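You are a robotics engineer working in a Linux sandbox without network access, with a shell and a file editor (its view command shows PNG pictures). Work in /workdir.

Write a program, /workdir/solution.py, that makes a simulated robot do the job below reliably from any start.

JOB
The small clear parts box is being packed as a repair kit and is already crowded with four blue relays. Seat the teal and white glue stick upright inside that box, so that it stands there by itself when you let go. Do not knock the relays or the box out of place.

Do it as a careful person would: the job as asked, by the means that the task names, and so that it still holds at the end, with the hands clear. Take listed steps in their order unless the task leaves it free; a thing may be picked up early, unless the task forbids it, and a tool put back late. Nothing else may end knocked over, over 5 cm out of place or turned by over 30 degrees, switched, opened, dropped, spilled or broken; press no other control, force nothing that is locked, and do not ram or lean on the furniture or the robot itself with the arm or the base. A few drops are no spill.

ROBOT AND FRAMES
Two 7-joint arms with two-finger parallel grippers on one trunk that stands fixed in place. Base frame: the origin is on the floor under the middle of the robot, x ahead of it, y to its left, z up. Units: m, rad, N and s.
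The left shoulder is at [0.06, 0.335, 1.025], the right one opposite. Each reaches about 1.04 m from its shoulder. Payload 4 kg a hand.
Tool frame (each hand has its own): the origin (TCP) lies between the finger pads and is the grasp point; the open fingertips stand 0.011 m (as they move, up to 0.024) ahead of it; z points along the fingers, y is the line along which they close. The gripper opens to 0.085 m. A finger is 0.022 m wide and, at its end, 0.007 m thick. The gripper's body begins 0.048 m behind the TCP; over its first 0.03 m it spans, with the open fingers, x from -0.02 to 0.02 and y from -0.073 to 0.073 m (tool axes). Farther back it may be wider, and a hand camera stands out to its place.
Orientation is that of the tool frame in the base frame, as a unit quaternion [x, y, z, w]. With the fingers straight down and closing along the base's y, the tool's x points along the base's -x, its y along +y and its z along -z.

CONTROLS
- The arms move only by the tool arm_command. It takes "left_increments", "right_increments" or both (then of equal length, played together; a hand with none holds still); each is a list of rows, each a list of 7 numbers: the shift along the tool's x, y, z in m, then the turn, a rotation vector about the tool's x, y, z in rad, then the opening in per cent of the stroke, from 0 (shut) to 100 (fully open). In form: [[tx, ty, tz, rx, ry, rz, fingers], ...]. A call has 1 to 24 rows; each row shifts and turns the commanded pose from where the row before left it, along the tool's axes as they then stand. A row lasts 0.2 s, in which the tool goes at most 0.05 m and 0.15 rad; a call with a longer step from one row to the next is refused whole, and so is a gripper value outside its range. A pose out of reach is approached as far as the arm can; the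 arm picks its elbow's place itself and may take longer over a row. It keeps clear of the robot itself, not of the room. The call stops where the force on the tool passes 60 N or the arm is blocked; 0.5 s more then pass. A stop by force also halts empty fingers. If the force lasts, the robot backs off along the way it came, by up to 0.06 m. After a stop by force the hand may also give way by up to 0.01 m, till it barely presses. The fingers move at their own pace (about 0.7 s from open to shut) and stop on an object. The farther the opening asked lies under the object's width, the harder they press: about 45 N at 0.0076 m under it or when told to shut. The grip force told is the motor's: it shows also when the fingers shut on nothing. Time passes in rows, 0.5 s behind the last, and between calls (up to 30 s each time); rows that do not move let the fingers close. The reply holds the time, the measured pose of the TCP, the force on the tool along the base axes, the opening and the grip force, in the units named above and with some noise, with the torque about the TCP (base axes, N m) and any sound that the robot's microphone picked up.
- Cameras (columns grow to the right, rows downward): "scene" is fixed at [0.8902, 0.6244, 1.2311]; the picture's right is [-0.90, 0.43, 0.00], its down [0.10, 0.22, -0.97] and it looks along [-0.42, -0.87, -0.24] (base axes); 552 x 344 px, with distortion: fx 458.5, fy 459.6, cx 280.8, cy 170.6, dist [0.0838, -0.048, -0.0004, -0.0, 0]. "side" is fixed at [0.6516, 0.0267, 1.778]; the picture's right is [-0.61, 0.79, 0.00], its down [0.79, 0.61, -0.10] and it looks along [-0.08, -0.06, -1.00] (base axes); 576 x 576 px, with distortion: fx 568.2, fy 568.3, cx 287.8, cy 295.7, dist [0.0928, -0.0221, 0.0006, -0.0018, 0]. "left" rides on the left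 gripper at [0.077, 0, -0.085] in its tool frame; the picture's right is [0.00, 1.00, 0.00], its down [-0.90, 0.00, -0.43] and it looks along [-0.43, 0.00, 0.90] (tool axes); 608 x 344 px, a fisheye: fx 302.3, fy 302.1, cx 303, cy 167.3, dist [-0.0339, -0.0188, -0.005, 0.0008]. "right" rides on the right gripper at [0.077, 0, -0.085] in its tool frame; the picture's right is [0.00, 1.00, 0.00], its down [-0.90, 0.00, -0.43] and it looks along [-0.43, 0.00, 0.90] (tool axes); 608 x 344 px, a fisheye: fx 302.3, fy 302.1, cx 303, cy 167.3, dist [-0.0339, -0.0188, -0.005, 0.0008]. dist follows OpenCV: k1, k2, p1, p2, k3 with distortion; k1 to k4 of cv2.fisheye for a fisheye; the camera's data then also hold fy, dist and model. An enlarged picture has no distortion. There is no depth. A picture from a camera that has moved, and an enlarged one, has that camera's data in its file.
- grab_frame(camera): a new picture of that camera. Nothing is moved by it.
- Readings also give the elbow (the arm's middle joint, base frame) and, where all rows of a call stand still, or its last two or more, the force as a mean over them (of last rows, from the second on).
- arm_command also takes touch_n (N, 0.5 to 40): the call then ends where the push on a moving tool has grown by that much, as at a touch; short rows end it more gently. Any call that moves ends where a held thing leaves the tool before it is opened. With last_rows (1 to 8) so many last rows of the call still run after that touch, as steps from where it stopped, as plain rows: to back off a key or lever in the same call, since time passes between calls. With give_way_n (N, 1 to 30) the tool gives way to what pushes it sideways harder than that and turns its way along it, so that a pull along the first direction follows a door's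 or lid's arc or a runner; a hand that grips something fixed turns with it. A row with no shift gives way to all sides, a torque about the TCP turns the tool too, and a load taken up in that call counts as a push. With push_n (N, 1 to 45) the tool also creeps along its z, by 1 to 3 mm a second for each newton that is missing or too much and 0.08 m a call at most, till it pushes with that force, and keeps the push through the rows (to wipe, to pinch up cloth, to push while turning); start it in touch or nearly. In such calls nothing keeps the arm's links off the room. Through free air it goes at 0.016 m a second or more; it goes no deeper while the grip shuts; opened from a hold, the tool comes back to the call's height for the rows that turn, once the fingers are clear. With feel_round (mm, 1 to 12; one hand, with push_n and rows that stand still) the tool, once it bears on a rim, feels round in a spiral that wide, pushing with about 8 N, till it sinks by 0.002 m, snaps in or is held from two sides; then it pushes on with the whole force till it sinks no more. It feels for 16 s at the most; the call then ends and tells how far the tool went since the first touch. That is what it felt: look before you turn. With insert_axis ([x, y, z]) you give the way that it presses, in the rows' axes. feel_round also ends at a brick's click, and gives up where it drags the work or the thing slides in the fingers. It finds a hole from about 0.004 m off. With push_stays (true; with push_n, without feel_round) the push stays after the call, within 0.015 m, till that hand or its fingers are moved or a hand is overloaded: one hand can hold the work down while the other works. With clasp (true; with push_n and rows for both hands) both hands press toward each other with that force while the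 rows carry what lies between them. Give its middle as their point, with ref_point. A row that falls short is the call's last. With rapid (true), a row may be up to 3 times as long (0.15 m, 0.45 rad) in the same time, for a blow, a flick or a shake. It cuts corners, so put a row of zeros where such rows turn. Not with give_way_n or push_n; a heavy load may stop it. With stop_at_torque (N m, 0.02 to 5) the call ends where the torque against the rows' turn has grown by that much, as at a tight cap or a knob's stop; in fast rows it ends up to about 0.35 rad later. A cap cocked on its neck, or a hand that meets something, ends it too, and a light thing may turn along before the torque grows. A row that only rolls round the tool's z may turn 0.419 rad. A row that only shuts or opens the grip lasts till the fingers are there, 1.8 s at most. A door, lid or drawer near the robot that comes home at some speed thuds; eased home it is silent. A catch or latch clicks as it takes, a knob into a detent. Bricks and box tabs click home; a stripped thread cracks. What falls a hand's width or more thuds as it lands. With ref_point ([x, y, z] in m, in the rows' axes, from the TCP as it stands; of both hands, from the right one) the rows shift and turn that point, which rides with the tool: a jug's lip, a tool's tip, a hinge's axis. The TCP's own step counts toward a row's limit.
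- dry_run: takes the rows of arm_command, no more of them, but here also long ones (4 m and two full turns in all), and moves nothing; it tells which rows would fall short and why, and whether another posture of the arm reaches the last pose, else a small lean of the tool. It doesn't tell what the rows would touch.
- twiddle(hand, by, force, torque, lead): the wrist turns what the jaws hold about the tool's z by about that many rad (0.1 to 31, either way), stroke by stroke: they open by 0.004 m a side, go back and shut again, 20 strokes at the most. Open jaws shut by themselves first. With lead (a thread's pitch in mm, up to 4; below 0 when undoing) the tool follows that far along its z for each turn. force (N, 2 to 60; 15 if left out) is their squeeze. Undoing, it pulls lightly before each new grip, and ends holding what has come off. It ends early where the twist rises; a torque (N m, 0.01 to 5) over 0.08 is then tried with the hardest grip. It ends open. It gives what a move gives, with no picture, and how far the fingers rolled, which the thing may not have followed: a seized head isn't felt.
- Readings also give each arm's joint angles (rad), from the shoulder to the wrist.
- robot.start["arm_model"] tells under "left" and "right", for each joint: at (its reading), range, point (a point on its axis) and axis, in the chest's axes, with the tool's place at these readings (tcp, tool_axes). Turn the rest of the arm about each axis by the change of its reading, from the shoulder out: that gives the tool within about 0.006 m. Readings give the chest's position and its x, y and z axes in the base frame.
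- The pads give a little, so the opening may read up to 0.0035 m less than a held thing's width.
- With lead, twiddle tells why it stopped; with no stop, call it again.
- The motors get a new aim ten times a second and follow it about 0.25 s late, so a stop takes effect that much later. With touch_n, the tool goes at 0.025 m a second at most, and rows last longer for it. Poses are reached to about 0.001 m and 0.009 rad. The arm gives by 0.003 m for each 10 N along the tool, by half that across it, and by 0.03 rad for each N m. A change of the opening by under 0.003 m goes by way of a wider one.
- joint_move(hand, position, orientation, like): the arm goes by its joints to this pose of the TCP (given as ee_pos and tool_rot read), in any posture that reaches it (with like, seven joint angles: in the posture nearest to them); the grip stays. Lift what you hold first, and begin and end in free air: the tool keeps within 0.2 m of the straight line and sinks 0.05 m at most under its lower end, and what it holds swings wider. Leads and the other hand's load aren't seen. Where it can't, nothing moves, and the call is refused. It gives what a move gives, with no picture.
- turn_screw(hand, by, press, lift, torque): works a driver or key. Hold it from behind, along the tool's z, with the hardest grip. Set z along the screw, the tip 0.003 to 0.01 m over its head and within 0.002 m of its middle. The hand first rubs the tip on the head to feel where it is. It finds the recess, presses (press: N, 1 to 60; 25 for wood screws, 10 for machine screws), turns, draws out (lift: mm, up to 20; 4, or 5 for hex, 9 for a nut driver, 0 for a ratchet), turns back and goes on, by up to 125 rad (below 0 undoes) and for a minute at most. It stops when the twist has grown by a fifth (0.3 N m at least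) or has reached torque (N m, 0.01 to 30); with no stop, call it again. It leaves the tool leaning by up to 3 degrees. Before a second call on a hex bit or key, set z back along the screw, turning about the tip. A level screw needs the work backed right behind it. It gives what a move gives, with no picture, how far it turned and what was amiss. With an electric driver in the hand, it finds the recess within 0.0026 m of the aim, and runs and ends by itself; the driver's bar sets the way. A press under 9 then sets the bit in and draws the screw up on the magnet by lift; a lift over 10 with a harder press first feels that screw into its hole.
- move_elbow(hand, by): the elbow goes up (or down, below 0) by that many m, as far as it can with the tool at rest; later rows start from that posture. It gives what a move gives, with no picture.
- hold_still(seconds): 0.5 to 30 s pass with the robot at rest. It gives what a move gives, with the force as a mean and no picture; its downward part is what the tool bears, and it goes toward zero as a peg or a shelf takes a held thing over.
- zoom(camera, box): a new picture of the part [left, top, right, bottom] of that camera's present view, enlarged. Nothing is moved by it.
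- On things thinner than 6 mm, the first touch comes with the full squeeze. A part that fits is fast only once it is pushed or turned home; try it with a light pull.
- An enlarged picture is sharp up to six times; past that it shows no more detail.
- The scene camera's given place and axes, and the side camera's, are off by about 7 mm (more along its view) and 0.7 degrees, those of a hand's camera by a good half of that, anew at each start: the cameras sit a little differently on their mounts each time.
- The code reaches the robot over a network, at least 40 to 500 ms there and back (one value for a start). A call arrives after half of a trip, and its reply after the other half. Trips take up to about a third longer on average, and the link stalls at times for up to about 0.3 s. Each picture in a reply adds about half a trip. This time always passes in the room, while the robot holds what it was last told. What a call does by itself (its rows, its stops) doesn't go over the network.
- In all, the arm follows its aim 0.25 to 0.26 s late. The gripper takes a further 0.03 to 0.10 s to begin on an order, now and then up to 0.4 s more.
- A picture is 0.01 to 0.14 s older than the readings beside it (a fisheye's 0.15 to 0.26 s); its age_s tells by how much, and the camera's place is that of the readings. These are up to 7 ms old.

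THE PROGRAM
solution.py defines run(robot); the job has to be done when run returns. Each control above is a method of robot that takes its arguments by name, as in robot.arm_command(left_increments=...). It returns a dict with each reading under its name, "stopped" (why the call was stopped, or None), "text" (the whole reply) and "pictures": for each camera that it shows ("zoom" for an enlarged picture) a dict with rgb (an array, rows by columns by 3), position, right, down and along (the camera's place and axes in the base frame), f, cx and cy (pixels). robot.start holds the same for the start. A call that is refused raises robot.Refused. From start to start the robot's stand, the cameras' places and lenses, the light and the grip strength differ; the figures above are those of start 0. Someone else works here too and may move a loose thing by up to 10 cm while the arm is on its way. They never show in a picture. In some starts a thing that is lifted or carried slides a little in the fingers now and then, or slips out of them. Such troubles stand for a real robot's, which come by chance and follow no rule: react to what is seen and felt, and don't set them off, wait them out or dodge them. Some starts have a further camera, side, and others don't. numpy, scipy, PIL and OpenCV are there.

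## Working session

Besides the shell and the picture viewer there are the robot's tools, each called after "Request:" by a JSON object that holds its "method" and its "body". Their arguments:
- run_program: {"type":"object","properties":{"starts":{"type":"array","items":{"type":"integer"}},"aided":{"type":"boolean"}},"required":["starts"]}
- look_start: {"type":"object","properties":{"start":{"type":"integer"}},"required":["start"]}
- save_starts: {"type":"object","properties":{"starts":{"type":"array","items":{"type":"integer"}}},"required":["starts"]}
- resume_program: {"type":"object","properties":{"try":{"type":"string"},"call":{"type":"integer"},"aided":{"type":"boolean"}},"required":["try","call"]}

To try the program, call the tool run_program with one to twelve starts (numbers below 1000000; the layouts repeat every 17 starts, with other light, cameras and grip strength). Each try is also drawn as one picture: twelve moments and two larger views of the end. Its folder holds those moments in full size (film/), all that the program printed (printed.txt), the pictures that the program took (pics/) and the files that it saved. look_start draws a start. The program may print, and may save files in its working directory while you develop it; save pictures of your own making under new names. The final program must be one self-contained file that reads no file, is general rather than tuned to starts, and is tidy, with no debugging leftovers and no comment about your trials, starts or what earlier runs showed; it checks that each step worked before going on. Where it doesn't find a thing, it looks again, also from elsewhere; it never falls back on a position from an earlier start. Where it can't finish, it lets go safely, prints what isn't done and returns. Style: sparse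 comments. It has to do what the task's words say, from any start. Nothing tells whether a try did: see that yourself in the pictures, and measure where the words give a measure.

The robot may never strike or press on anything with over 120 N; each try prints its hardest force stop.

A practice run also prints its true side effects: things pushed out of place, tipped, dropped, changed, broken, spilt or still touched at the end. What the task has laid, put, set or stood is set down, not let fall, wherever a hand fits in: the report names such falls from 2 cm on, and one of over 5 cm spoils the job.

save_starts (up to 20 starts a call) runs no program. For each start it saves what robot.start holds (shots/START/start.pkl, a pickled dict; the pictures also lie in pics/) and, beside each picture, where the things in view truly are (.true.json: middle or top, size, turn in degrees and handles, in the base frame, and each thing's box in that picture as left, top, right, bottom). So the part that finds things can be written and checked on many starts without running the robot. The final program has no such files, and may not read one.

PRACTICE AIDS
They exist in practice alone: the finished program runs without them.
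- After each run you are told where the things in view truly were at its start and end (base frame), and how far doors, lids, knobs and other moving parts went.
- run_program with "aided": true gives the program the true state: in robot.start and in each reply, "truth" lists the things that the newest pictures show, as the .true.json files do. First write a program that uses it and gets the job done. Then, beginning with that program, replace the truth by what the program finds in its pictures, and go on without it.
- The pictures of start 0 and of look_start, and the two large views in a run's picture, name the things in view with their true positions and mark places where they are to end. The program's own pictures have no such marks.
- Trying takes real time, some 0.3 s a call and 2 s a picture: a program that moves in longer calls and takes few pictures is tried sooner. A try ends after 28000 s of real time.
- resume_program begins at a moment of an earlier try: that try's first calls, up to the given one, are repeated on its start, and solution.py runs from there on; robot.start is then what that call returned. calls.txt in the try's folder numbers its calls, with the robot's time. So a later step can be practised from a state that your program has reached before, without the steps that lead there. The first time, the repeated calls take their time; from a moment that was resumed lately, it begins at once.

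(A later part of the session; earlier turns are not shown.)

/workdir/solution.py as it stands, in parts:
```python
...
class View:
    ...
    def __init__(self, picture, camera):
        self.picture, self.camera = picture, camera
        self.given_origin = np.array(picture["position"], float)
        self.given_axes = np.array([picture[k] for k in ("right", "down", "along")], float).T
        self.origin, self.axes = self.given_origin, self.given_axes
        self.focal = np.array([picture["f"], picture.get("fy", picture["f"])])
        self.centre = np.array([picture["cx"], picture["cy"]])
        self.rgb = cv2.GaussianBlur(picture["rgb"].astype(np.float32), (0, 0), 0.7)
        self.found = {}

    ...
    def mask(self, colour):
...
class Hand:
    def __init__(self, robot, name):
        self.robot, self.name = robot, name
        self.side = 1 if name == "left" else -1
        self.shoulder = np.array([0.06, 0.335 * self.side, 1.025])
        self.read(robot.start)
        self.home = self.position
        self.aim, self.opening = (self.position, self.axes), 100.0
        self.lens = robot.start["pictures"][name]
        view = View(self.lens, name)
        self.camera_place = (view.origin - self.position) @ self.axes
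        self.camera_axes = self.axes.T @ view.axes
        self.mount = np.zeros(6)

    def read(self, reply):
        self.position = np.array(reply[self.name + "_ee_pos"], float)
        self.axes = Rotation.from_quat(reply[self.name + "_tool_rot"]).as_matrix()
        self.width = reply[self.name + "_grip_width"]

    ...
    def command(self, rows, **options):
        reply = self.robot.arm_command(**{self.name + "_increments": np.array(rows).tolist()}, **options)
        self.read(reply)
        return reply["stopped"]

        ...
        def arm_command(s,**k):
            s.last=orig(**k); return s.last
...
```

```bash
cd /workdir; python3 - <<'E'
import pickle,numpy as np
np.set_printoptions(suppress=True,precision=2,linewidth=200)
L=pickle.load(open('runs/005_start4/log.pkl','rb'))
for tag in('fast','slow','touch','tiny','steps'):
    d,e0,e,e2,rot=[np.array([l[k] for l in L if l[0]==tag])*1000 for k in range(1,6)]
    c=e-e.mean(0)
    print(tag,'mean',e.mean(0),'sd',e.std(0),'lag1',(c[1:]*c[:-1]).mean(0)/c.var(0),'reply-settled',(e0-e).std(0),'later',abs(e2-e).max(0),'rot',rot.std(0))
    print('   x',e[:,0],'\n   y',e[:,1])
E
```

```text
fast mean [-0.89 -0.07 -0.39] sd [0.88 0.77 0.72] lag1 [0.58 0.19 0.27] reply-settled [0.24 0.19 0.35] later [0.1 0.1 0.2] rot [0.82 0.61 0.89]
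   x [-0.5 -1.8 -3.3 -1.8 -0.4  0.1  0.  -1.  -1.4 -1.4 -1.1 -0.9 -0.3 -0.5  0.1 -0.1] 
   y [-0.1 -1.1 -0.9  0.1  0.3  1.6 -0.5  0.9 -0.5 -0.1  1.   0.7 -0.2 -0.4 -1.1 -0.8]
slow mean [ 0.09  0.03 -0.13] sd [0.46 0.46 0.46] lag1 [ 0.41  0.22 -0.01] reply-settled [0.11 0.28 0.43] later [0.  0.  0.1] rot [0.81 0.16 0.69]
   x [ 0.4  1.2  0.6  0.3  0.2  0.2  0.3  0.2 -0.4  0.5 -0.5 -0.1 -0.4 -0.2 -0.3 -0.5] 
   y [-0.5  0.8 -0.1  0.8  0.6  0.5  0.  -0.1 -0.5 -0.4 -0.4 -0.4  0.3  0.4 -0.4 -0.2]
touch mean [-0.19 -0.13 -0.33] sd [0.5  0.5  0.41] lag1 [-0.22  0.    0.33] reply-settled [0.16 0.27 0.35] later [0.1 0.1 0.1] rot [0.69 0.65 0.39]
   x [-0.4  0.3 -1.6 -0.4 -0.8  0.3 -0.4  0.1 -0.1  0.2  0.   0.2 -0.1 -0.3 -0.6  0.5] 
   y [-0.4 -0.1  0.   1.   0.1 -0.5 -0.3  0.  -0.3 -0.7  0.   0.  -1.4  0.1  0.   0.4]
tiny mean [ 0.15  0.31 -0.65] sd [0.3  0.47 0.54] lag1 [0.23 0.6  0.16] reply-settled [0.1  0.22 0.21] later [0.4 0.6 0.2] rot [0.88 0.85 0.7 ]
   x [-0.43 -0.2   0.4   0.07  0.53  0.13  0.09 -0.27 -0.2   0.32  0.41  0.16  0.65  0.31  0.35  0.01] 
   y [ 0.93  1.24  0.85  1.02  0.02  0.14 -0.14  0.57  0.01  0.16 -0.09 -0.11 -0.27 -0.14  0.22  0.64]
steps mean [ 0.26  0.61 -0.5 ] sd [0.65 0.36 0.34] lag1 [0.76 0.08 0.18] reply-settled [0.06 0.1  0.18] later [0.1 0.1 0.1] rot [0.83 0.16 0.48]
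   x [-0.6 -0.7 -0.5  0.2  0.3  0.4  0.3  1.2  1.   1. ] 
   y [ 0.5  0.6  0.5  1.1  1.2 -0.1  0.2  0.7  0.7  0.7]
```

```bash
cd /workdir; cat > core.py <<'E'
"""Stands the glue stick in the gap between the four relays in the clear parts box.

The right hand carries the stick while the left hand's camera watches from the side.
Both hand cameras are first calibrated on the relays, as the gap is a close fit.
"""
import itertools

import cv2
import numpy as np
from scipy.optimize import least_squares
from scipy.spatial import Delaunay
from scipy.spatial.transform import Rotation

UP = np.array([0.0, 0.0, 1.0])

RELAY_SIZE, RELAY_BEVEL = np.array([0.0188, 0.0148, 0.015]), 0.001
BOX_HEIGHT, BOX_FLOOR = 0.05, 0.002
STICK_LENGTH, STICK_RADIUS = 0.0966, 0.012
CAP_LENGTH, CAP_RADIUS, CAP_BEVEL = 0.0372, 0.0123, 0.003
RING_HEIGHTS = (0.0152, 0.019)

HAND_LENGTH, WRIST_REACH = 0.31, 0.715
ELBOW_OUT = [0.0, 0.6, -0.8, 1.6, 1.4, 0.6, -0.8]
GRASP_LEAN, GRASP_DEPTH = 1.05, 0.019


class Unfinished(Exception):
    """The job cannot be carried on."""


class Slipped(Exception):
    """The stick is no longer in the fingers."""


# Geometry

def unit(vector):
    return vector / np.linalg.norm(vector, axis=-1, keepdims=True)


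def turn(vector):
    return Rotation.from_rotvec(vector).as_matrix()


def across(axis):
    first = unit(np.cross(axis, np.eye(3)[np.argmin(np.abs(axis))]))
    return np.array([first, np.cross(axis, first)])


def level(heading):
    return np.array([np.cos(heading), np.sin(heading), 0.0])


def posture(heading, lean, roll=0.0):
    """Tool axes with the fingers leaning from straight down to the heading, camera on top."""
    z = np.sin(lean) * level(heading) - np.cos(lean) * UP
    x = np.cos(lean) * level(heading) + np.sin(lean) * UP
    return np.c_[x, np.cross(z, x), z] @ turn(UP * roll)


def hull(points):
    return points[cv2.convexHull(points.astype(np.float32), returnPoints=False)[:, 0]]


def signed_distance(points, polygon):
    """Distance from each point to the polygon's edge, negative inside."""
    sx, sy = (np.roll(polygon, -1, axis=0) - polygon).T
    dx, dy = points[:, :1] - polygon[:, 0], points[:, 1:] - polygon[:, 1]
    along = np.clip((dx * sx + dy * sy) / (sx ** 2 + sy ** 2 + 1e-18), 0, 1)
    distance = np.sqrt(((dx - along * sx) ** 2 + (dy - along * sy) ** 2).min(axis=1))
    crossed = ((dy >= 0) != (dy >= sy)) & ((dx * sy < dy * sx) == (sy > 0))
    return np.where(crossed.sum(axis=1) % 2, -distance, distance)


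def soften(distances, scale, weight=10):
    """Residuals in which outliers count little and the whole set weighs as `weight` points."""
    loss = np.log1p((distances / scale) ** 2) * weight / max(len(distances), 20)
    return np.sign(distances) * np.sqrt(loss)


def solve(residuals, start):
    return least_squares(residuals, start, x_scale=0.001, max_nfev=15, ftol=1e-4).x


# Pictures

class View:
    """A picture and its camera's pose. Image points are undistorted: x/z and y/z."""

    def __init__(self, picture, camera):
        self.picture, self.camera = picture, camera
        self.origin = self.given_origin = np.array(picture["position"], float)
        self.axes = self.given_axes = np.array([picture[k] for k in ("right", "down", "along")], float).T
        self.rgb = cv2.GaussianBlur(picture["rgb"].astype(np.float32), (0, 0), 0.7)
        self.blobs = {colour: self.find_blobs(mask) for colour, mask in self.masks().items()}

    def correct(self, mount):
        self.origin = self.given_origin + self.given_axes @ mount[:3]
        self.axes = self.given_axes @ turn(mount[3:])
        return self

    def project(self, points):
        local = (points - self.origin) @ self.axes
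        return local[..., :2] / np.maximum(local[..., 2:], 1e-3)

    def depth(self, point):
        return (point - self.origin) @ self.axes[:, 2]

    def ray(self, point):
        return unit(self.axes @ np.append(point, 1.0))

    def undistort(self, pixels):
        lens = self.picture
        points = (pixels - [lens["cx"], lens["cy"]]) / [lens["f"], lens.get("fy", lens["f"])]
        if lens.get("dist") is None:
            return points
        model = cv2.fisheye if lens.get("model") == "fisheye" else cv2
        return model.undistortPoints(points[:, None], np.eye(3), np.array(lens["dist"], float))[:, 0]

    def masks(self):
        sample = self.rgb[::4, ::4].reshape(-1, 3) + 1
        sample = sample[sample[:, 1] >= np.median(sample[:, 1])]
        cast = np.clip(np.median(sample / sample[:, 1:2], axis=0), [0.95, 1, 0.75], [1.25, 1, 1.05])
        red, green, blue = np.log(self.rgb / cast + 30).transpose(2, 0, 1)
        greenness, blueness = green - red, blue - green
        bluish = blueness > 0.75 * greenness
        return {"blue": bluish & (blueness > 0.15) & (greenness > 0.03),
                "teal": ~bluish & (greenness > 0.1) & (self.rgb[..., 0] < 170)}

    def find_blobs(self, mask):
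        contours, _ = cv2.findContours(mask.astype(np.uint8), cv2.RETR_EXTERNAL, cv2.CHAIN_APPROX_NONE)
        return [Blob(self, contour[:, 0]) for contour in contours if cv2.contourArea(contour) >= 10]

    def edges(self, colour, centre, radius, count=200):
        """Outline points of the patches of this colour that lie in a ball round the centre."""
        found = [blob.edge() for blob in self.blobs[colour]
                 if blob.miss(centre) < radius and blob.width(centre) < 1.5 * radius]
        points = np.vstack(found + [np.zeros((0, 2))])
        return points[::len(points) // count + 1]


class Blob:
    def __init__(self, view, contour):
        self.view, self.contour = view, contour
        moments = cv2.moments((1000 * view.undistort(contour.astype(float))).astype(np.float32))
        self.middle = np.array([moments["m10"], moments["m01"]]) / (1000 * moments["m00"] + 1e-9)
        self.angle = np.sqrt(moments["m00"] / (1 + self.middle @ self.middle) ** 1.5) / 1000

    def ray(self):
        return self.view.ray(self.middle)

    def miss(self, point):
        offset, ray = point - self.view.origin, self.ray()
        return np.linalg.norm(offset - ray * max(offset @ ray, 0))

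    def width(self, point):
        return self.angle * np.linalg.norm(point - self.view.origin)

    def edge(self):
        """The contour, moved to the steepest colour step near it, less the picture's border."""
        contour, rgb = self.contour, self.view.rgb
        tangent = np.roll(contour, -3, axis=0) - np.roll(contour, 3, axis=0)
        normal = unit(tangent[:, ::-1] * [-1, 1] + 1e-6)
        steps = np.linspace(-4, 4, 17)
        probes = (contour[:, None] + normal[:, None] * steps[:, None]).astype(np.float32)
        profile = cv2.remap(rgb, probes, None, cv2.INTER_LINEAR, borderMode=cv2.BORDER_REPLICATE)
        slope = np.linalg.norm(profile[:, 2:] - profile[:, :-2], axis=2)
        weight = np.maximum(slope - 0.7 * slope.max(axis=1, keepdims=True), 1e-6)
        pixels = contour + normal * (weight @ steps[1:-1] / weight.sum(axis=1))[:, None]
        inside = ((contour > 2) & (contour < np.array(rgb.shape[1::-1]) - 3)).all(axis=1)
        return self.view.undistort(pixels)[inside]


def crossing(blobs):
    """The point nearest to the rays through the blobs."""
    normals = [np.eye(3) - np.outer(blob.ray(), blob.ray()) for blob in blobs]
    return np.linalg.lstsq(sum(normals), sum(n @ b.view.origin for n, b in zip(normals, blobs)), rcond=None)[0]


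def spot(views, colour, radius, width):
    """Places in reach where several views show about width**2 of this colour, best first."""
    def members(view, point):
        slack = radius + 0.015 * np.linalg.norm(point - view.origin)
        return [b for b in sized[view] if b.miss(point) < slack and b.width(point) > width / 5]

    def score(point):
        areas = np.array([sum(b.width(point) ** 2 for b in members(view, point)) for view in views])
        return np.exp(-np.log(areas / width ** 2 + 1e-9) ** 2).sum()

    sized = {view: sorted(view.blobs[colour], key=lambda b: -b.angle)[:25] for view in views}
    found = []
    for first, second in itertools.combinations(views, 2):
        for pair in itertools.product(sized[first], sized[second]):
            point = crossing(pair)
            if (0.2 < point[0] < 1.15 and abs(point[1]) < 0.8 and 0.5 < point[2] < 1.2
                    and all(b.miss(point) < 0.012 and width / 5 < b.width(point) < 1.5 * width for b in pair)):
                found.append((score(point), point))
    places = []
    for value, point in sorted(found, key=lambda item: -item[0]):
        if value > 1.0 and all(np.linalg.norm(point - place) > 0.06 for place in places):
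            groups = [members(view, point) for view in views]
            places.append(crossing([blob for group in groups for blob in group]))
    return places


# The relays: one row of x, y, z and yaw each

def relay_distances(view, points, relays):
    """Metres from the image points to the outline of each relay."""
    corners = np.array(list(itertools.product((-1, 1), repeat=3))) * (RELAY_SIZE / 2 - RELAY_BEVEL)
    return np.array([signed_distance(points, hull(view.project(r[:3] + corners @ turn(UP * r[3]).T)))
                     * view.depth(r[:3]) - RELAY_BEVEL for r in relays])


def relay_blobs(view, centre):
    """The four relays as separate patches, or nothing."""
    blobs = [b for b in view.blobs["blue"] if b.miss(centre) < 0.06 and 0.011 < b.width(centre) < 0.03]
    return blobs if len(blobs) == 4 else None


def guess_relays(views, centre):
    """Rough poses from the views that show all four relays apart; None without two such views."""
    groups = [group for group in (relay_blobs(view, centre) for view in views) if group]
    if len(groups) < 2:
        return None

    def layout(group):
        points = np.array([b.view.origin + b.ray() * (centre - b.view.origin)[2] / b.ray()[2] for b in group])
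        return points - points.mean(axis=0)

    groups.sort(key=lambda group: group[0].ray()[2])
    first = layout(groups[0])
    groups = [min(itertools.permutations(group), key=lambda g: np.abs(layout(g) - first).sum())
              for group in groups]
    middle = crossing([blob for group in groups for blob in group])
    centre = np.mean([crossing(blobs) for blobs in zip(*groups)], axis=0)
    relays = []
    for blob, offset in zip(groups[0], layout(groups[0])):
        seen = blob.view.origin + blob.ray() * (centre - blob.view.origin)[2] / blob.ray()[2]
        points = blob.edge()
        yaw = min(np.arange(0, np.pi, 0.1),
                  key=lambda a: np.abs(relay_distances(blob.view, points, [np.append(seen, a)])).mean())
        relays.append(np.append(centre + offset, yaw))
    return np.array(relays)


def fit_relays(views, relays, mounts, calibrate):
    """Fits the outlines, with the cameras' mounts if asked. Gives relays, mounts and misfit."""
    points = [view.edges("blue", relays[:, :3].mean(axis=0), 0.055) for view in views]

    def unpack(x):
        shifts = np.c_[x[0:4], x[4:8], np.full(4, x[12]), 100 * x[8:12]]
        fitted = dict(zip(mounts, x[13:].reshape(-1, 6) * [1, 1, 1, 2, 2, 2])) if calibrate else mounts
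        return relays + shifts, fitted

    def distances(x):
        poses, fitted = unpack(x)
        return [relay_distances(view.correct(fitted[view.camera]), seen, poses).min(axis=0)
                for view, seen in zip(views, points)]

    x = np.zeros(13 + 6 * len(mounts) * calibrate)
    for scale in (0.006, 0.0015, 0.0004):
        x = solve(lambda x: np.concatenate([soften(d, scale, 10 * scale / 0.0004) for d in distances(x)]
                                           + [x[13:] / 0.004]), x)
    return *unpack(x), max(np.median(np.abs(d)) if len(d) > 20 else np.inf for d in distances(x))


def widest_gap(relays):
    """Middle, on the box's floor, and radius of the largest free circle amid the relays."""
    steps = np.arange(-0.03, 0.03, 0.0002)
    grid = relays[:, :2].mean(axis=0) + np.stack(np.meshgrid(steps, steps), axis=-1).reshape(-1, 2)
    grid = grid[Delaunay(relays[:, :2], qhull_options="QJ").find_simplex(grid) >= 0]
    room = np.array([np.linalg.norm(np.maximum(np.abs((grid - r[:2]) @ turn(UP * r[3])[:2, :2])
                                               - RELAY_SIZE[:2] / 2, 0), axis=1) for r in relays])
    best = np.argmin(np.exp(-room / 0.0005).sum(axis=0))
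    return np.append(grid[best], relays[0, 2] - RELAY_SIZE[2] / 2), room[:, best].min()


# The glue stick

class Stick:
    def __init__(self, top, axis):
        self.top, self.axis = top, unit(axis)
        self.foot = top - self.axis * STICK_LENGTH
        self.middle = (self.top + self.foot) / 2
        self.tilt = np.arccos(np.clip(self.axis[2], -1, 1))

    def cap_distances(self, view, points):
        angles = np.linspace(0, 2 * np.pi, 32, endpoint=False)
        circle = np.c_[np.cos(angles), np.sin(angles)] @ across(self.axis)
        profile = [(CAP_RADIUS - CAP_BEVEL * (1 - np.cos(a)), CAP_BEVEL * (1 - np.sin(a)))
                   for a in np.linspace(0, np.pi / 2, 4)] + [(CAP_RADIUS, CAP_LENGTH)]
        surface = np.vstack([self.top - self.axis * drop + circle * radius for radius, drop in profile])
        return signed_distance(points, hull(view.project(surface))) * view.depth(self.top)

    def ring_distances(self, view, points):
        sideways = np.cross(self.axis, view.origin - self.foot)
        limit = np.arccos(STICK_RADIUS / max(np.linalg.norm(sideways), STICK_RADIUS))
        angles, sideways = np.linspace(-limit, limit, 13)[:, None], unit(sideways)
        arc = self.foot + STICK_RADIUS * (np.cos(angles) * np.cross(sideways, self.axis)
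                                          + np.sin(angles) * sideways)
        band = np.vstack([arc + self.axis * RING_HEIGHTS[0], arc[::-1] + self.axis * RING_HEIGHTS[1]])
        return signed_distance(points, view.project(band)) * view.depth(self.foot)

    def shows_ring(self, view):
        return abs(unit(view.origin - self.foot) @ self.axis) < 0.9

    def distances(self, view, points):
        cap = self.cap_distances(view, points)
        if not self.shows_ring(view):
            return cap
        ring = self.ring_distances(view, points)
        return np.where(np.abs(ring) < np.abs(cap), ring, cap)


def fit_stick(views, guesses):
    """The pose that best explains the teal outlines, from the best of the guesses."""
    points = [view.edges("teal", guesses[0].top, 0.12, 300) for view in views]

    def residuals(stick, scale):
        return np.concatenate([soften(stick.distances(v, p), scale) for v, p in zip(views, points)])

    def cost(stick, scale):
        return (residuals(stick, scale) ** 2).sum()

    def refine(stick):
        def moved(x):
            return Stick(stick.top + x[:3], stick.axis + x[3:] @ across(stick.axis) / STICK_LENGTH)
        x = np.zeros(5)
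        for scale in (0.002, 0.0005):
            x = solve(lambda x: residuals(moved(x), scale), x)
        return moved(x)

    best = sorted(guesses, key=lambda stick: cost(stick, 0.003))[:4]
    stick = min(map(refine, best), key=lambda stick: cost(stick, 0.0005))
    agreed = [np.mean(np.abs(stick.distances(v, p)) < 0.001) if len(p) > 20 else 0 for v, p in zip(views, points)]
    return stick, agreed


def find_stick(views, near):
    """The stick as it stands or lies about this place; None if the views don't agree on one."""
    caps = [max(view.blobs["teal"], key=lambda b: b.angle * (b.miss(near) < 0.07), default=None) for view in views]
    if len(caps) < 2 or None in caps:
        return None
    cap = crossing(caps)
    axes = [UP] + [np.cos(rise) * level(heading) + np.sin(rise) * UP
                   for rise in (0, 0.4, 0.8, 1.2) for heading in np.arange(0, 2 * np.pi, 0.2)]
    stick, agreed = fit_stick(views, [Stick(cap + axis * CAP_LENGTH / 2, axis) for axis in axes])
    return stick if min(agreed) > 0.25 and max(agreed) > 0.45 else None


def fit_held_stick(views, expected, pinch, relays):
    """The stick in the fingers, which close along `pinch`, placed relative to the relays in view."""
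    centre = relays[:, :3].mean(axis=0)
    teal = [view.edges("teal", expected.middle, 0.075, 400) for view in views]
    blue = [view.edges("blue", centre, 0.045, 150) for view in views]
    origins = [view.origin for view in views]
    forward = unit(np.cross(pinch, expected.axis))

    def moved(x):
        for view, origin, shift in zip(views, origins, x[4:].reshape(-1, 3)):
            view.origin = origin + shift
        axis = np.cross(forward, pinch) + forward * x[3] / STICK_LENGTH
        return Stick(expected.top + x[:3], axis)

    def parts(x):
        stick = moved(x)
        caps = [stick.cap_distances(view, points) for view, points in zip(views, teal)]
        rings = [stick.ring_distances(view, points[cap_outside]) for view, points, cap_outside
                 in zip(views, teal, lower) if expected.shows_ring(view)]
        return caps, rings, [relay_distances(view, points, relays).min(axis=0) for view, points in zip(views, blue)]

    def residuals(x, scale):
        groups = itertools.chain(*parts(x))
        return np.concatenate([soften(d, scale) for d in groups] + [x[4:] / 0.0006 * (0.0004 / scale)])

    lower = [expected.cap_distances(view, points) > 0.004 for view, points in zip(views, teal)]
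    rest = np.zeros(3 * len(views))
    starts = [np.r_[forward * ahead - expected.axis * down, -ahead * 5 * swing + extra, rest]
              for ahead in (0,) for swing in (0,) for down in (0, 0.005, 0.01, 0.02) for extra in np.arange(-0.03, 0.031, 0.005)]
    x = min(starts, key=lambda x: (residuals(x, 0.002) ** 2).sum())
    for scale in (0.003, 0.001, 0.0004):
        x = solve(lambda x: residuals(x, scale), x)
    caps, rings, blues = parts(x)
    return moved(x), x, [[(int((np.abs(d) < 0.0007).sum()), len(d)) for d in group] for group in (caps, rings, blues)]


# The robot

class Hand:
    def __init__(self, robot, name):
        self.robot, self.name = robot, name
        self.side = 1 if name == "left" else -1
        self.shoulder = np.array([0.06, 0.335 * self.side, 1.025])
        self.read(robot.start)
        self.aim, self.opening = (self.position, self.axes), 100.0
        self.lens = robot.start["pictures"][name]
        view = View(self.lens, name)
        self.camera_place = (view.origin - self.position) @ self.axes
        self.camera_axes = self.axes.T @ view.axes
        self.mount = np.zeros(6)

    def read(self, reply):
        self.position = np.array(reply[self.name + "_ee_pos"], float)
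        self.axes = Rotation.from_quat(reply[self.name + "_tool_rot"]).as_matrix()
        self.width = reply[self.name + "_grip_width"]

    def heading(self, point):
        return np.arctan2(point[1] - self.shoulder[1], point[0] - self.shoulder[0])

    def reaches(self, position, axes):
        return np.linalg.norm(position - HAND_LENGTH * axes[:, 2] - self.shoulder) < WRIST_REACH

    def is_at(self, position, axes):
        return (np.linalg.norm(self.position - position) < 0.005
                and Rotation.from_matrix(self.axes.T @ axes).magnitude() < 0.04)

    def command(self, rows, **options):
        reply = self.robot.arm_command(**{self.name + "_increments": np.array(rows).tolist()}, **options)
        self.read(reply)
        return reply["stopped"]

    def move(self, position, axes=None, step=0.03, **options):
        """Straight move from the last commanded pose; tells whether it got there."""
        start, start_axes = self.aim
        axes = start_axes if axes is None else axes
        shift, rotation = position - start, Rotation.from_matrix(start_axes.T @ axes).as_rotvec()
        count = int(max(np.linalg.norm(shift) / step, np.linalg.norm(rotation) / min(0.12, 10 * step))) + 1
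        rows = [[*(shift @ start_axes @ turn(rotation * i / count) / count), *(rotation / count), self.opening]
                for i in range(count)]
        stopped = any(self.command(rows[i:i + 24], **options) for i in range(0, count, 24))
        self.settle()
        arrived = not stopped and self.is_at(position, axes)
        self.aim = (position.copy(), axes) if arrived else (self.position, self.axes)
        return arrived

    def swing(self, position, axes):
        """Move by the joints, into a posture whose bent wrist leaves room to go on."""
        self.read(self.robot.joint_move(hand=self.name, position=position.tolist(), like=ELBOW_OUT,
                                        orientation=Rotation.from_matrix(axes).as_quat().tolist()))
        self.settle()
        self.aim = (position.copy(), axes) if self.is_at(position, axes) else (self.position, self.axes)

    def settle(self):
        self.read(self.robot.hold_still(seconds=0.8))

    def grip(self, opening):
        self.opening = float(opening)
        self.command([[0, 0, 0, 0, 0, 0, self.opening]])
        self.settle()

    def viewpoint(self, target, axes, distance, pitch):
        """The pose that shows the target at this distance, so far below the picture's middle."""
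        sight = self.camera_axes @ [0, np.sin(pitch), np.cos(pitch)]
        return target - axes @ (self.camera_place + sight * distance), axes

    def glance(self):
        return View(self.robot.grab_frame(camera=self.name)["pictures"][self.name], self.name).correct(self.mount)

    def look(self, point, radius):
        """Enlarged picture of a ball round the point, or the whole picture if that is out of view."""
        local = ((point - self.position) @ self.axes - self.camera_place) @ self.camera_axes
        slopes = local[:2] / max(local[2], 1e-3)
        pixel = cv2.fisheye.distortPoints(slopes[None, None], np.eye(3), np.array(self.lens["dist"], float))[0, 0]
        pixel = pixel * self.lens["f"] + [self.lens["cx"], self.lens["cy"]]
        half = self.lens["f"] * radius / np.linalg.norm(local)
        low, high = np.clip([pixel - half, pixel + half], 0, self.lens["rgb"].shape[1::-1]).astype(int)
        if min(high - low) < 0.7 * half or np.abs(slopes).max() > 1.2:
            return self.glance()
        reply = self.robot.zoom(camera=self.name, box=[*low.tolist(), *high.tolist()])
        return View(reply["pictures"]["zoom"], self.name).correct(self.mount)


class Job:
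    def __init__(self, robot):
        self.robot = robot
        self.holder, self.watcher = Hand(robot, "right"), Hand(robot, "left")
        self.hands = (self.holder, self.watcher)
        self.height = max(hand.position[2] for hand in self.hands)
        self.relays = self.gap = self.held = None

    def park(self, hand):
        return np.array([0.55, 0.22 * hand.side, self.height]), posture(-0.3 * hand.side, 1.1)

    def overview(self):
        fixed = [View(self.robot.grab_frame(camera=name)["pictures"][name], name)
                 for name in ("scene", "side") if name in self.robot.start["pictures"]]
        return fixed + [hand.glance() for hand in self.hands]

    def watch(self, target):
        hand = self.watcher
        for heading in np.arange(-1.25, -0.3, 0.1):
            pose = hand.viewpoint(target, posture(heading, 1.05), 0.33, -0.12)
            if hand.reaches(*pose):
                break
        hand.move(*pose)

    def survey(self, centre):
        views = []
        for hand in self.hands:
            for swing, lean, roll, distance, pitch in ((0, 1.15, 0, 0.37, 0.1), (0.3, 0.9, 0.5, 0.29, 0.15),
                                                       (-0.2, 0.9, -0.5, 0.29, 0.15), (0, 0.9, 0, 0.28, 0.25)):
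                axes = posture(hand.heading(centre) - swing * hand.side, lean, roll * hand.side)
                hand.move(*hand.viewpoint(centre, axes, distance, pitch))
                views.append(hand.look(centre, 0.055))
            if hand is self.holder:
                hand.move(*self.park(hand))
        self.watch(centre)
        views.append(self.watcher.look(centre, 0.055))
        relays = guess_relays(views, centre)
        relays, mounts, misfit = fit_relays(views, relays, {hand.name: hand.mount for hand in self.hands}, True)
        for hand in self.hands:
            hand.mount = mounts[hand.name]
        self.relays = relays
        self.gap, room = widest_gap(relays)
        print("SURVEY", misfit, self.gap, room)

    def pick(self, near):
        hand = self.holder
        axes = posture(hand.heading(self.gap), GRASP_LEAN)
        hand.move(near - 0.11 * axes[:, 2] + 0.02 * UP, axes)
        stick = find_stick([h.look(near - 0.02 * UP, 0.08) for h in self.hands], near)
        print("STICK", stick.top, stick.axis)
        grasp = stick.top - UP * GRASP_DEPTH
        hand.move(grasp - 0.06 * axes[:, 2])
        hand.move(grasp, step=0.01)
        hand.grip(0)
        self.held = Stick((stick.top - hand.position) @ hand.axes * [1, 0, 1], UP @ hand.axes)

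    def stick_in_hand(self):
        hand = self.holder
        return Stick(hand.position + hand.axes @ self.held.top, hand.axes @ self.held.axis)

    def measure(self):
        hand, expected = self.holder, self.stick_in_hand()
        if hand.width < 0.02:
            raise Slipped
        views = [hand.look(expected.middle, 0.055),
                 self.watcher.look((expected.top + self.gap) / 2, (expected.top - self.gap)[2] / 2 + 0.025)]
        stick, x, counts = fit_held_stick(views, expected, hand.axes[:, 1], self.relays)
        self.held = Stick((stick.top - hand.position) @ hand.axes, stick.axis @ hand.axes)
        print("HELD foot-gap", np.round((stick.foot - self.gap) * 1000, 1), "x", np.round(x * 1000, 1), counts)
        return stick

    def carry(self, foot, **options):
        """Brings the stick's foot to this place, upright."""
        hand, stick = self.holder, self.stick_in_hand()
        upright = Rotation.align_vectors([UP], [stick.axis])[0].as_matrix()
        arrived = hand.move(foot + upright @ (hand.position - stick.foot), upright @ hand.axes, **options)
        if hand.width < 0.02:
            raise Slipped
        return arrived

    def seat(self):
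        clear = self.gap[2] + BOX_HEIGHT + 0.02
        self.carry(np.append(self.stick_in_hand().foot[:2], clear), step=0.015)
        self.carry(np.append(self.gap[:2], clear), step=0.015)
        self.measure()
        for _ in range(3):
            self.carry(self.gap + UP * (RELAY_SIZE[2] + 0.004), step=0.004, touch_n=2)
            stick = self.measure()
            if np.linalg.norm((stick.foot - self.gap)[:2]) < 0.001:
                break
        self.carry(self.gap - UP * 0.005, step=0.002, touch_n=2)
        self.measure()
        hand = self.holder
        hand.grip(50)
        hand.move(hand.position - 0.09 * hand.axes[:, 2], step=0.01)
        stick = find_stick([h.look(self.gap + UP * 0.05, 0.07) for h in self.hands], self.gap + UP * 0.08)
        print("END", np.round((stick.foot - self.gap) * 1000, 1), stick.tilt)

    def work(self):
        for hand in self.hands:
            hand.swing(*self.park(hand))
        views = self.overview()
        boxes = spot(views, "blue", 0.035, 0.04)
        print("SPOT", boxes, spot(views, "teal", 0.008, 0.028))
        self.survey(boxes[0])
        caps = spot(self.overview(), "teal", 0.008, 0.028)
        print("SPOT", caps)
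        self.pick(caps[0])
        self.seat()
        for hand in self.hands:
            hand.move(*self.park(hand))


def run(robot):
    Job(robot).work()
E
cat > dev.py <<'E'


import pickle as _pickle, builtins as _b, traceback as _tb, time as _time
_run = run
class _Spy:
    def __init__(s, robot): s._r, s.log, s.start, s.Refused = robot, [], robot.start, robot.Refused
    def __getattr__(s, name):
        f = getattr(s._r, name)
        def g(**k):
            try: r = f(**k)
            except s._r.Refused as e:
                s.log.append((name, k, str(e))); _F.write(f'  {name} REFUSED {e}\n'); raise
            s.log.append((name, k, r))
            h = k.get('hand') or ('left' if 'left_increments' in k else 'right' if 'right_increments' in k else None)
            if h and h + '_ee_pos' in r:
                _F.write(f"  {len(s.log)} t={r['time']} {name} {h} {r[h+'_ee_pos']} w={r[h+'_grip_width']} j={r[h+'_joint angles']} {r['stopped'] or ''} {[l for l in r['text'].splitlines() if 'sound' in l or 'heard' in l or 'microphone' in l] or ''}\n")
            elif r.get('pictures'):
                t = [(o['name'][:5], o['centre'], o.get('tilt')) for o in r.get('truth', []) if o['name'] in ('glue stick', 'clear parts box')]
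                _F.write(f"  {len(s.log)} {name} {k.get('camera')} {t or ''}\n")
            return r
        return g
def print(*a): _b.print(*a, file=_F)
def run(robot):
    global _F
    _F = open('dev.txt', 'w'); spy = _Spy(robot); t0 = _time.process_time()
    try: _run(spy)
    except Exception: _F.write(_tb.format_exc()); _b.print('CRASH', _tb.format_exc()[-200:])
    _F.write(f'cpu {_time.process_time()-t0:.0f}\n'); _F.close()
    _pickle.dump((robot.start, spy.log), open('log.pkl', 'wb'))
E
cat core.py dev.py > solution.py
```

```text
(no output)
```

Request:
{"method": "run_program", "body": {"starts": [4,6], "aided": true}}

```text
start 4: the program ran to its end; ended at 134 s after 83 calls; force stops 0; side effects: none; picture: runs/006_start4/film.png
truly, at the start (base frame, m): glue stick middle [0.75, 0.02, 0.908], turned -90.0 degrees; clear parts box middle [0.87, -0.005, 0.885], turned -70.0 degrees
truly, at the end (base frame, m): glue stick middle [0.869, -0.004, 0.91], turned -90.0 degrees; clear parts box middle [0.87, -0.005, 0.885], turned -70.0 degrees; fn key middle [0.8, -0.211, 0.876], slid to -0.0 (shut 0.0, open 0.001); left ctrl key middle [0.807, -0.229, 0.876], slid to -0.0 (shut 0.0, open 0.001); left alt key middle [0.815, -0.246, 0.876], slid to -0.0 (shut 0.0, open 0.001); left shift key middle [0.821, -0.215, 0.876], slid to -0.0 (shut 0.0, open 0.001); menu key middle [0.823, -0.266, 0.876], slid to -0.0 (shut 0.0, open 0.001); z key middle [0.833, -0.244, 0.876], slid to -0.0 (shut 0.0, open 0.001); caps key middle [0.835, -0.204, 0.876], slid to -0.0 (shut 0.0, open 0.001); x key middle [0.84, -0.261, 0.876], slid to -0.0 (shut 0.0, open 0.001); a key middle [0.845, -0.228, 0.876], slid to -0.0 (shut 0.0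, open 0.001); tab key middle [0.85, -0.195, 0.876], slid to -0.0 (shut 0.0, open 0.001); c key middle [0.848, -0.278, 0.876], slid to -0.0 (shut 0.0, open 0.001); s key middle [0.852, -0.245, 0.876], slid to -0.0 (shut 0.0, open 0.001); q key middle [0.859, -0.217, 0.876], slid to -0.0 (shut 0.0, open 0.001); d key middle [0.86, -0.263, 0.876], slid to -0.0 (shut 0.0, open 0.001)
truly, parts that move: fn key slides from 0 (shut) to 1 (open) mm: -0 at the start, -0 to -0 on the way, -0 at the end; left ctrl key slides from 0 (shut) to 1 (open) mm: -0 at the start, -0 to -0 on the way, -0 at the end; left alt key slides from 0 (shut) to 1 (open) mm: -0 at the start, -0 to -0 on the way, -0 at the end; left shift key slides from 0 (shut) to 1 (open) mm: -0 at the start, -0 to -0 on the way, -0 at the end; menu key slides from 0 (shut) to 1 (open) mm: -0 at the start, -0 to -0 on the way, -0 at the end; z key slides from 0 (shut) to 1 (open) mm: -0 at the start, -0 to -0 on the way, -0 at the end; caps key slides from 0 (shut) to 1 (open) mm: -0 at the start, -0 to -0 on the way, -0 at the end; x key slides from 0 (shut) to 1 (open) mm: -0 at the start, -0 to -0 on the way, -0 at the end

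start 6: the program ran to its end; ended at 119 s after 75 calls; force stops 0; side effects: none; picture: runs/006_start6/film.png
truly, at the start (base frame, m): glue stick middle [0.65, 0.02, 0.908], turned -90.0 degrees; clear parts box middle [0.77, -0.005, 0.885], turned -70.0 degrees; fn key middle [0.7, -0.211, 0.876], slid to -0.0 (shut 0.0, open 0.001); left ctrl key middle [0.707, -0.229, 0.876], slid to -0.0 (shut 0.0, open 0.001); left shift key middle [0.721, -0.215, 0.876], slid to -0.0 (shut 0.0, open 0.001); left alt key middle [0.715, -0.246, 0.876], slid to -0.0 (shut 0.0, open 0.001); caps key middle [0.735, -0.204, 0.876], slid to -0.0 (shut 0.0, open 0.001); menu key middle [0.723, -0.266, 0.876], slid to -0.0 (shut 0.0, open 0.001); z key middle [0.733, -0.244, 0.876], slid to -0.0 (shut 0.0, open 0.001); a key middle [0.745, -0.228, 0.876], slid to -0.0 (shut 0.0, open 0.001); tab key middle [0.75, -0.195, 0.876], slid to -0.0 (shut 0.0, open 0.001); x key middle [0.74, -0.261, 0.876], slid to -0.0 (shut 0.0, open 0.001); s key middle [0.752, -0.245, 0.876], slid to -0.0 (shut 0.0, open 0.001); q key middle [0.759, -0.217, 0.876], slid to -0.0 (shut 0.0, open 0.001); backtick key middle [0.764, -0.184, 0.876], slid to -0.0 (shut 0.0, open 0.001); c key middle [0.748, -0.278, 0.876], slid to -0.0 (shut 0.0, open 0.001)
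truly, at the end (base frame, m): glue stick middle [0.768, -0.003, 0.91], turned -90.0 degrees; clear parts box middle [0.77, -0.005, 0.885], turned -70.0 degrees; fn key middle [0.7, -0.211, 0.876], slid to -0.0 (shut 0.0, open 0.001); left ctrl key middle [0.707, -0.229, 0.876], slid to -0.0 (shut 0.0, open 0.001); left alt key middle [0.715, -0.246, 0.876], slid to -0.0 (shut 0.0, open 0.001); left shift key middle [0.721, -0.215, 0.876], slid to -0.0 (shut 0.0, open 0.001); menu key middle [0.723, -0.266, 0.876], slid to -0.0 (shut 0.0, open 0.001); z key middle [0.733, -0.244, 0.876], slid to -0.0 (shut 0.0, open 0.001); caps key middle [0.735, -0.204, 0.876], slid to -0.0 (shut 0.0, open 0.001); x key middle [0.74, -0.261, 0.876], slid to -0.0 (shut 0.0, open 0.001); a key middle [0.745, -0.228, 0.876], slid to -0.0 (shut 0.0, open 0.001); tab key middle [0.75, -0.195, 0.876], slid to -0.0 (shut 0.0, open 0.001); s key middle [0.752, -0.245, 0.876], slid to -0.0 (shut 0.0, open 0.001); c key middle [0.748, -0.278, 0.876], slid to -0.0 (shut 0.0, open 0.001); q key middle [0.759, -0.217, 0.876], slid to -0.0 (shut 0.0, open 0.001); d key middle [0.76, -0.263, 0.876], slid to -0.0 (shut 0.0, open 0.001)
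truly, parts that move: fn key slides from 0 (shut) to 1 (open) mm: -0 at the start, -0 to -0 on the way, -0 at the end; left ctrl key slides from 0 (shut) to 1 (open) mm: -0 at the start, -0 to -0 on the way, -0 at the end; left shift key slides from 0 (shut) to 1 (open) mm: -0 at the start, -0 to -0 on the way, -0 at the end; left alt key slides from 0 (shut) to 1 (open) mm: -0 at the start, -0 to -0 on the way, -0 at the end; caps key slides from 0 (shut) to 1 (open) mm: -0 at the start, -0 to -0 on the way, -0 at the end; menu key slides from 0 (shut) to 1 (open) mm: -0 at the start, -0 to -0 on the way, -0 at the end; z key slides from 0 (shut) to 1 (open) mm: -0 at the start, -0 to -0 on the way, -0 at the end; a key slides from 0 (shut) to 1 (open) mm: -0 at the start, -0 to -0 on the way, -0 at the end
```

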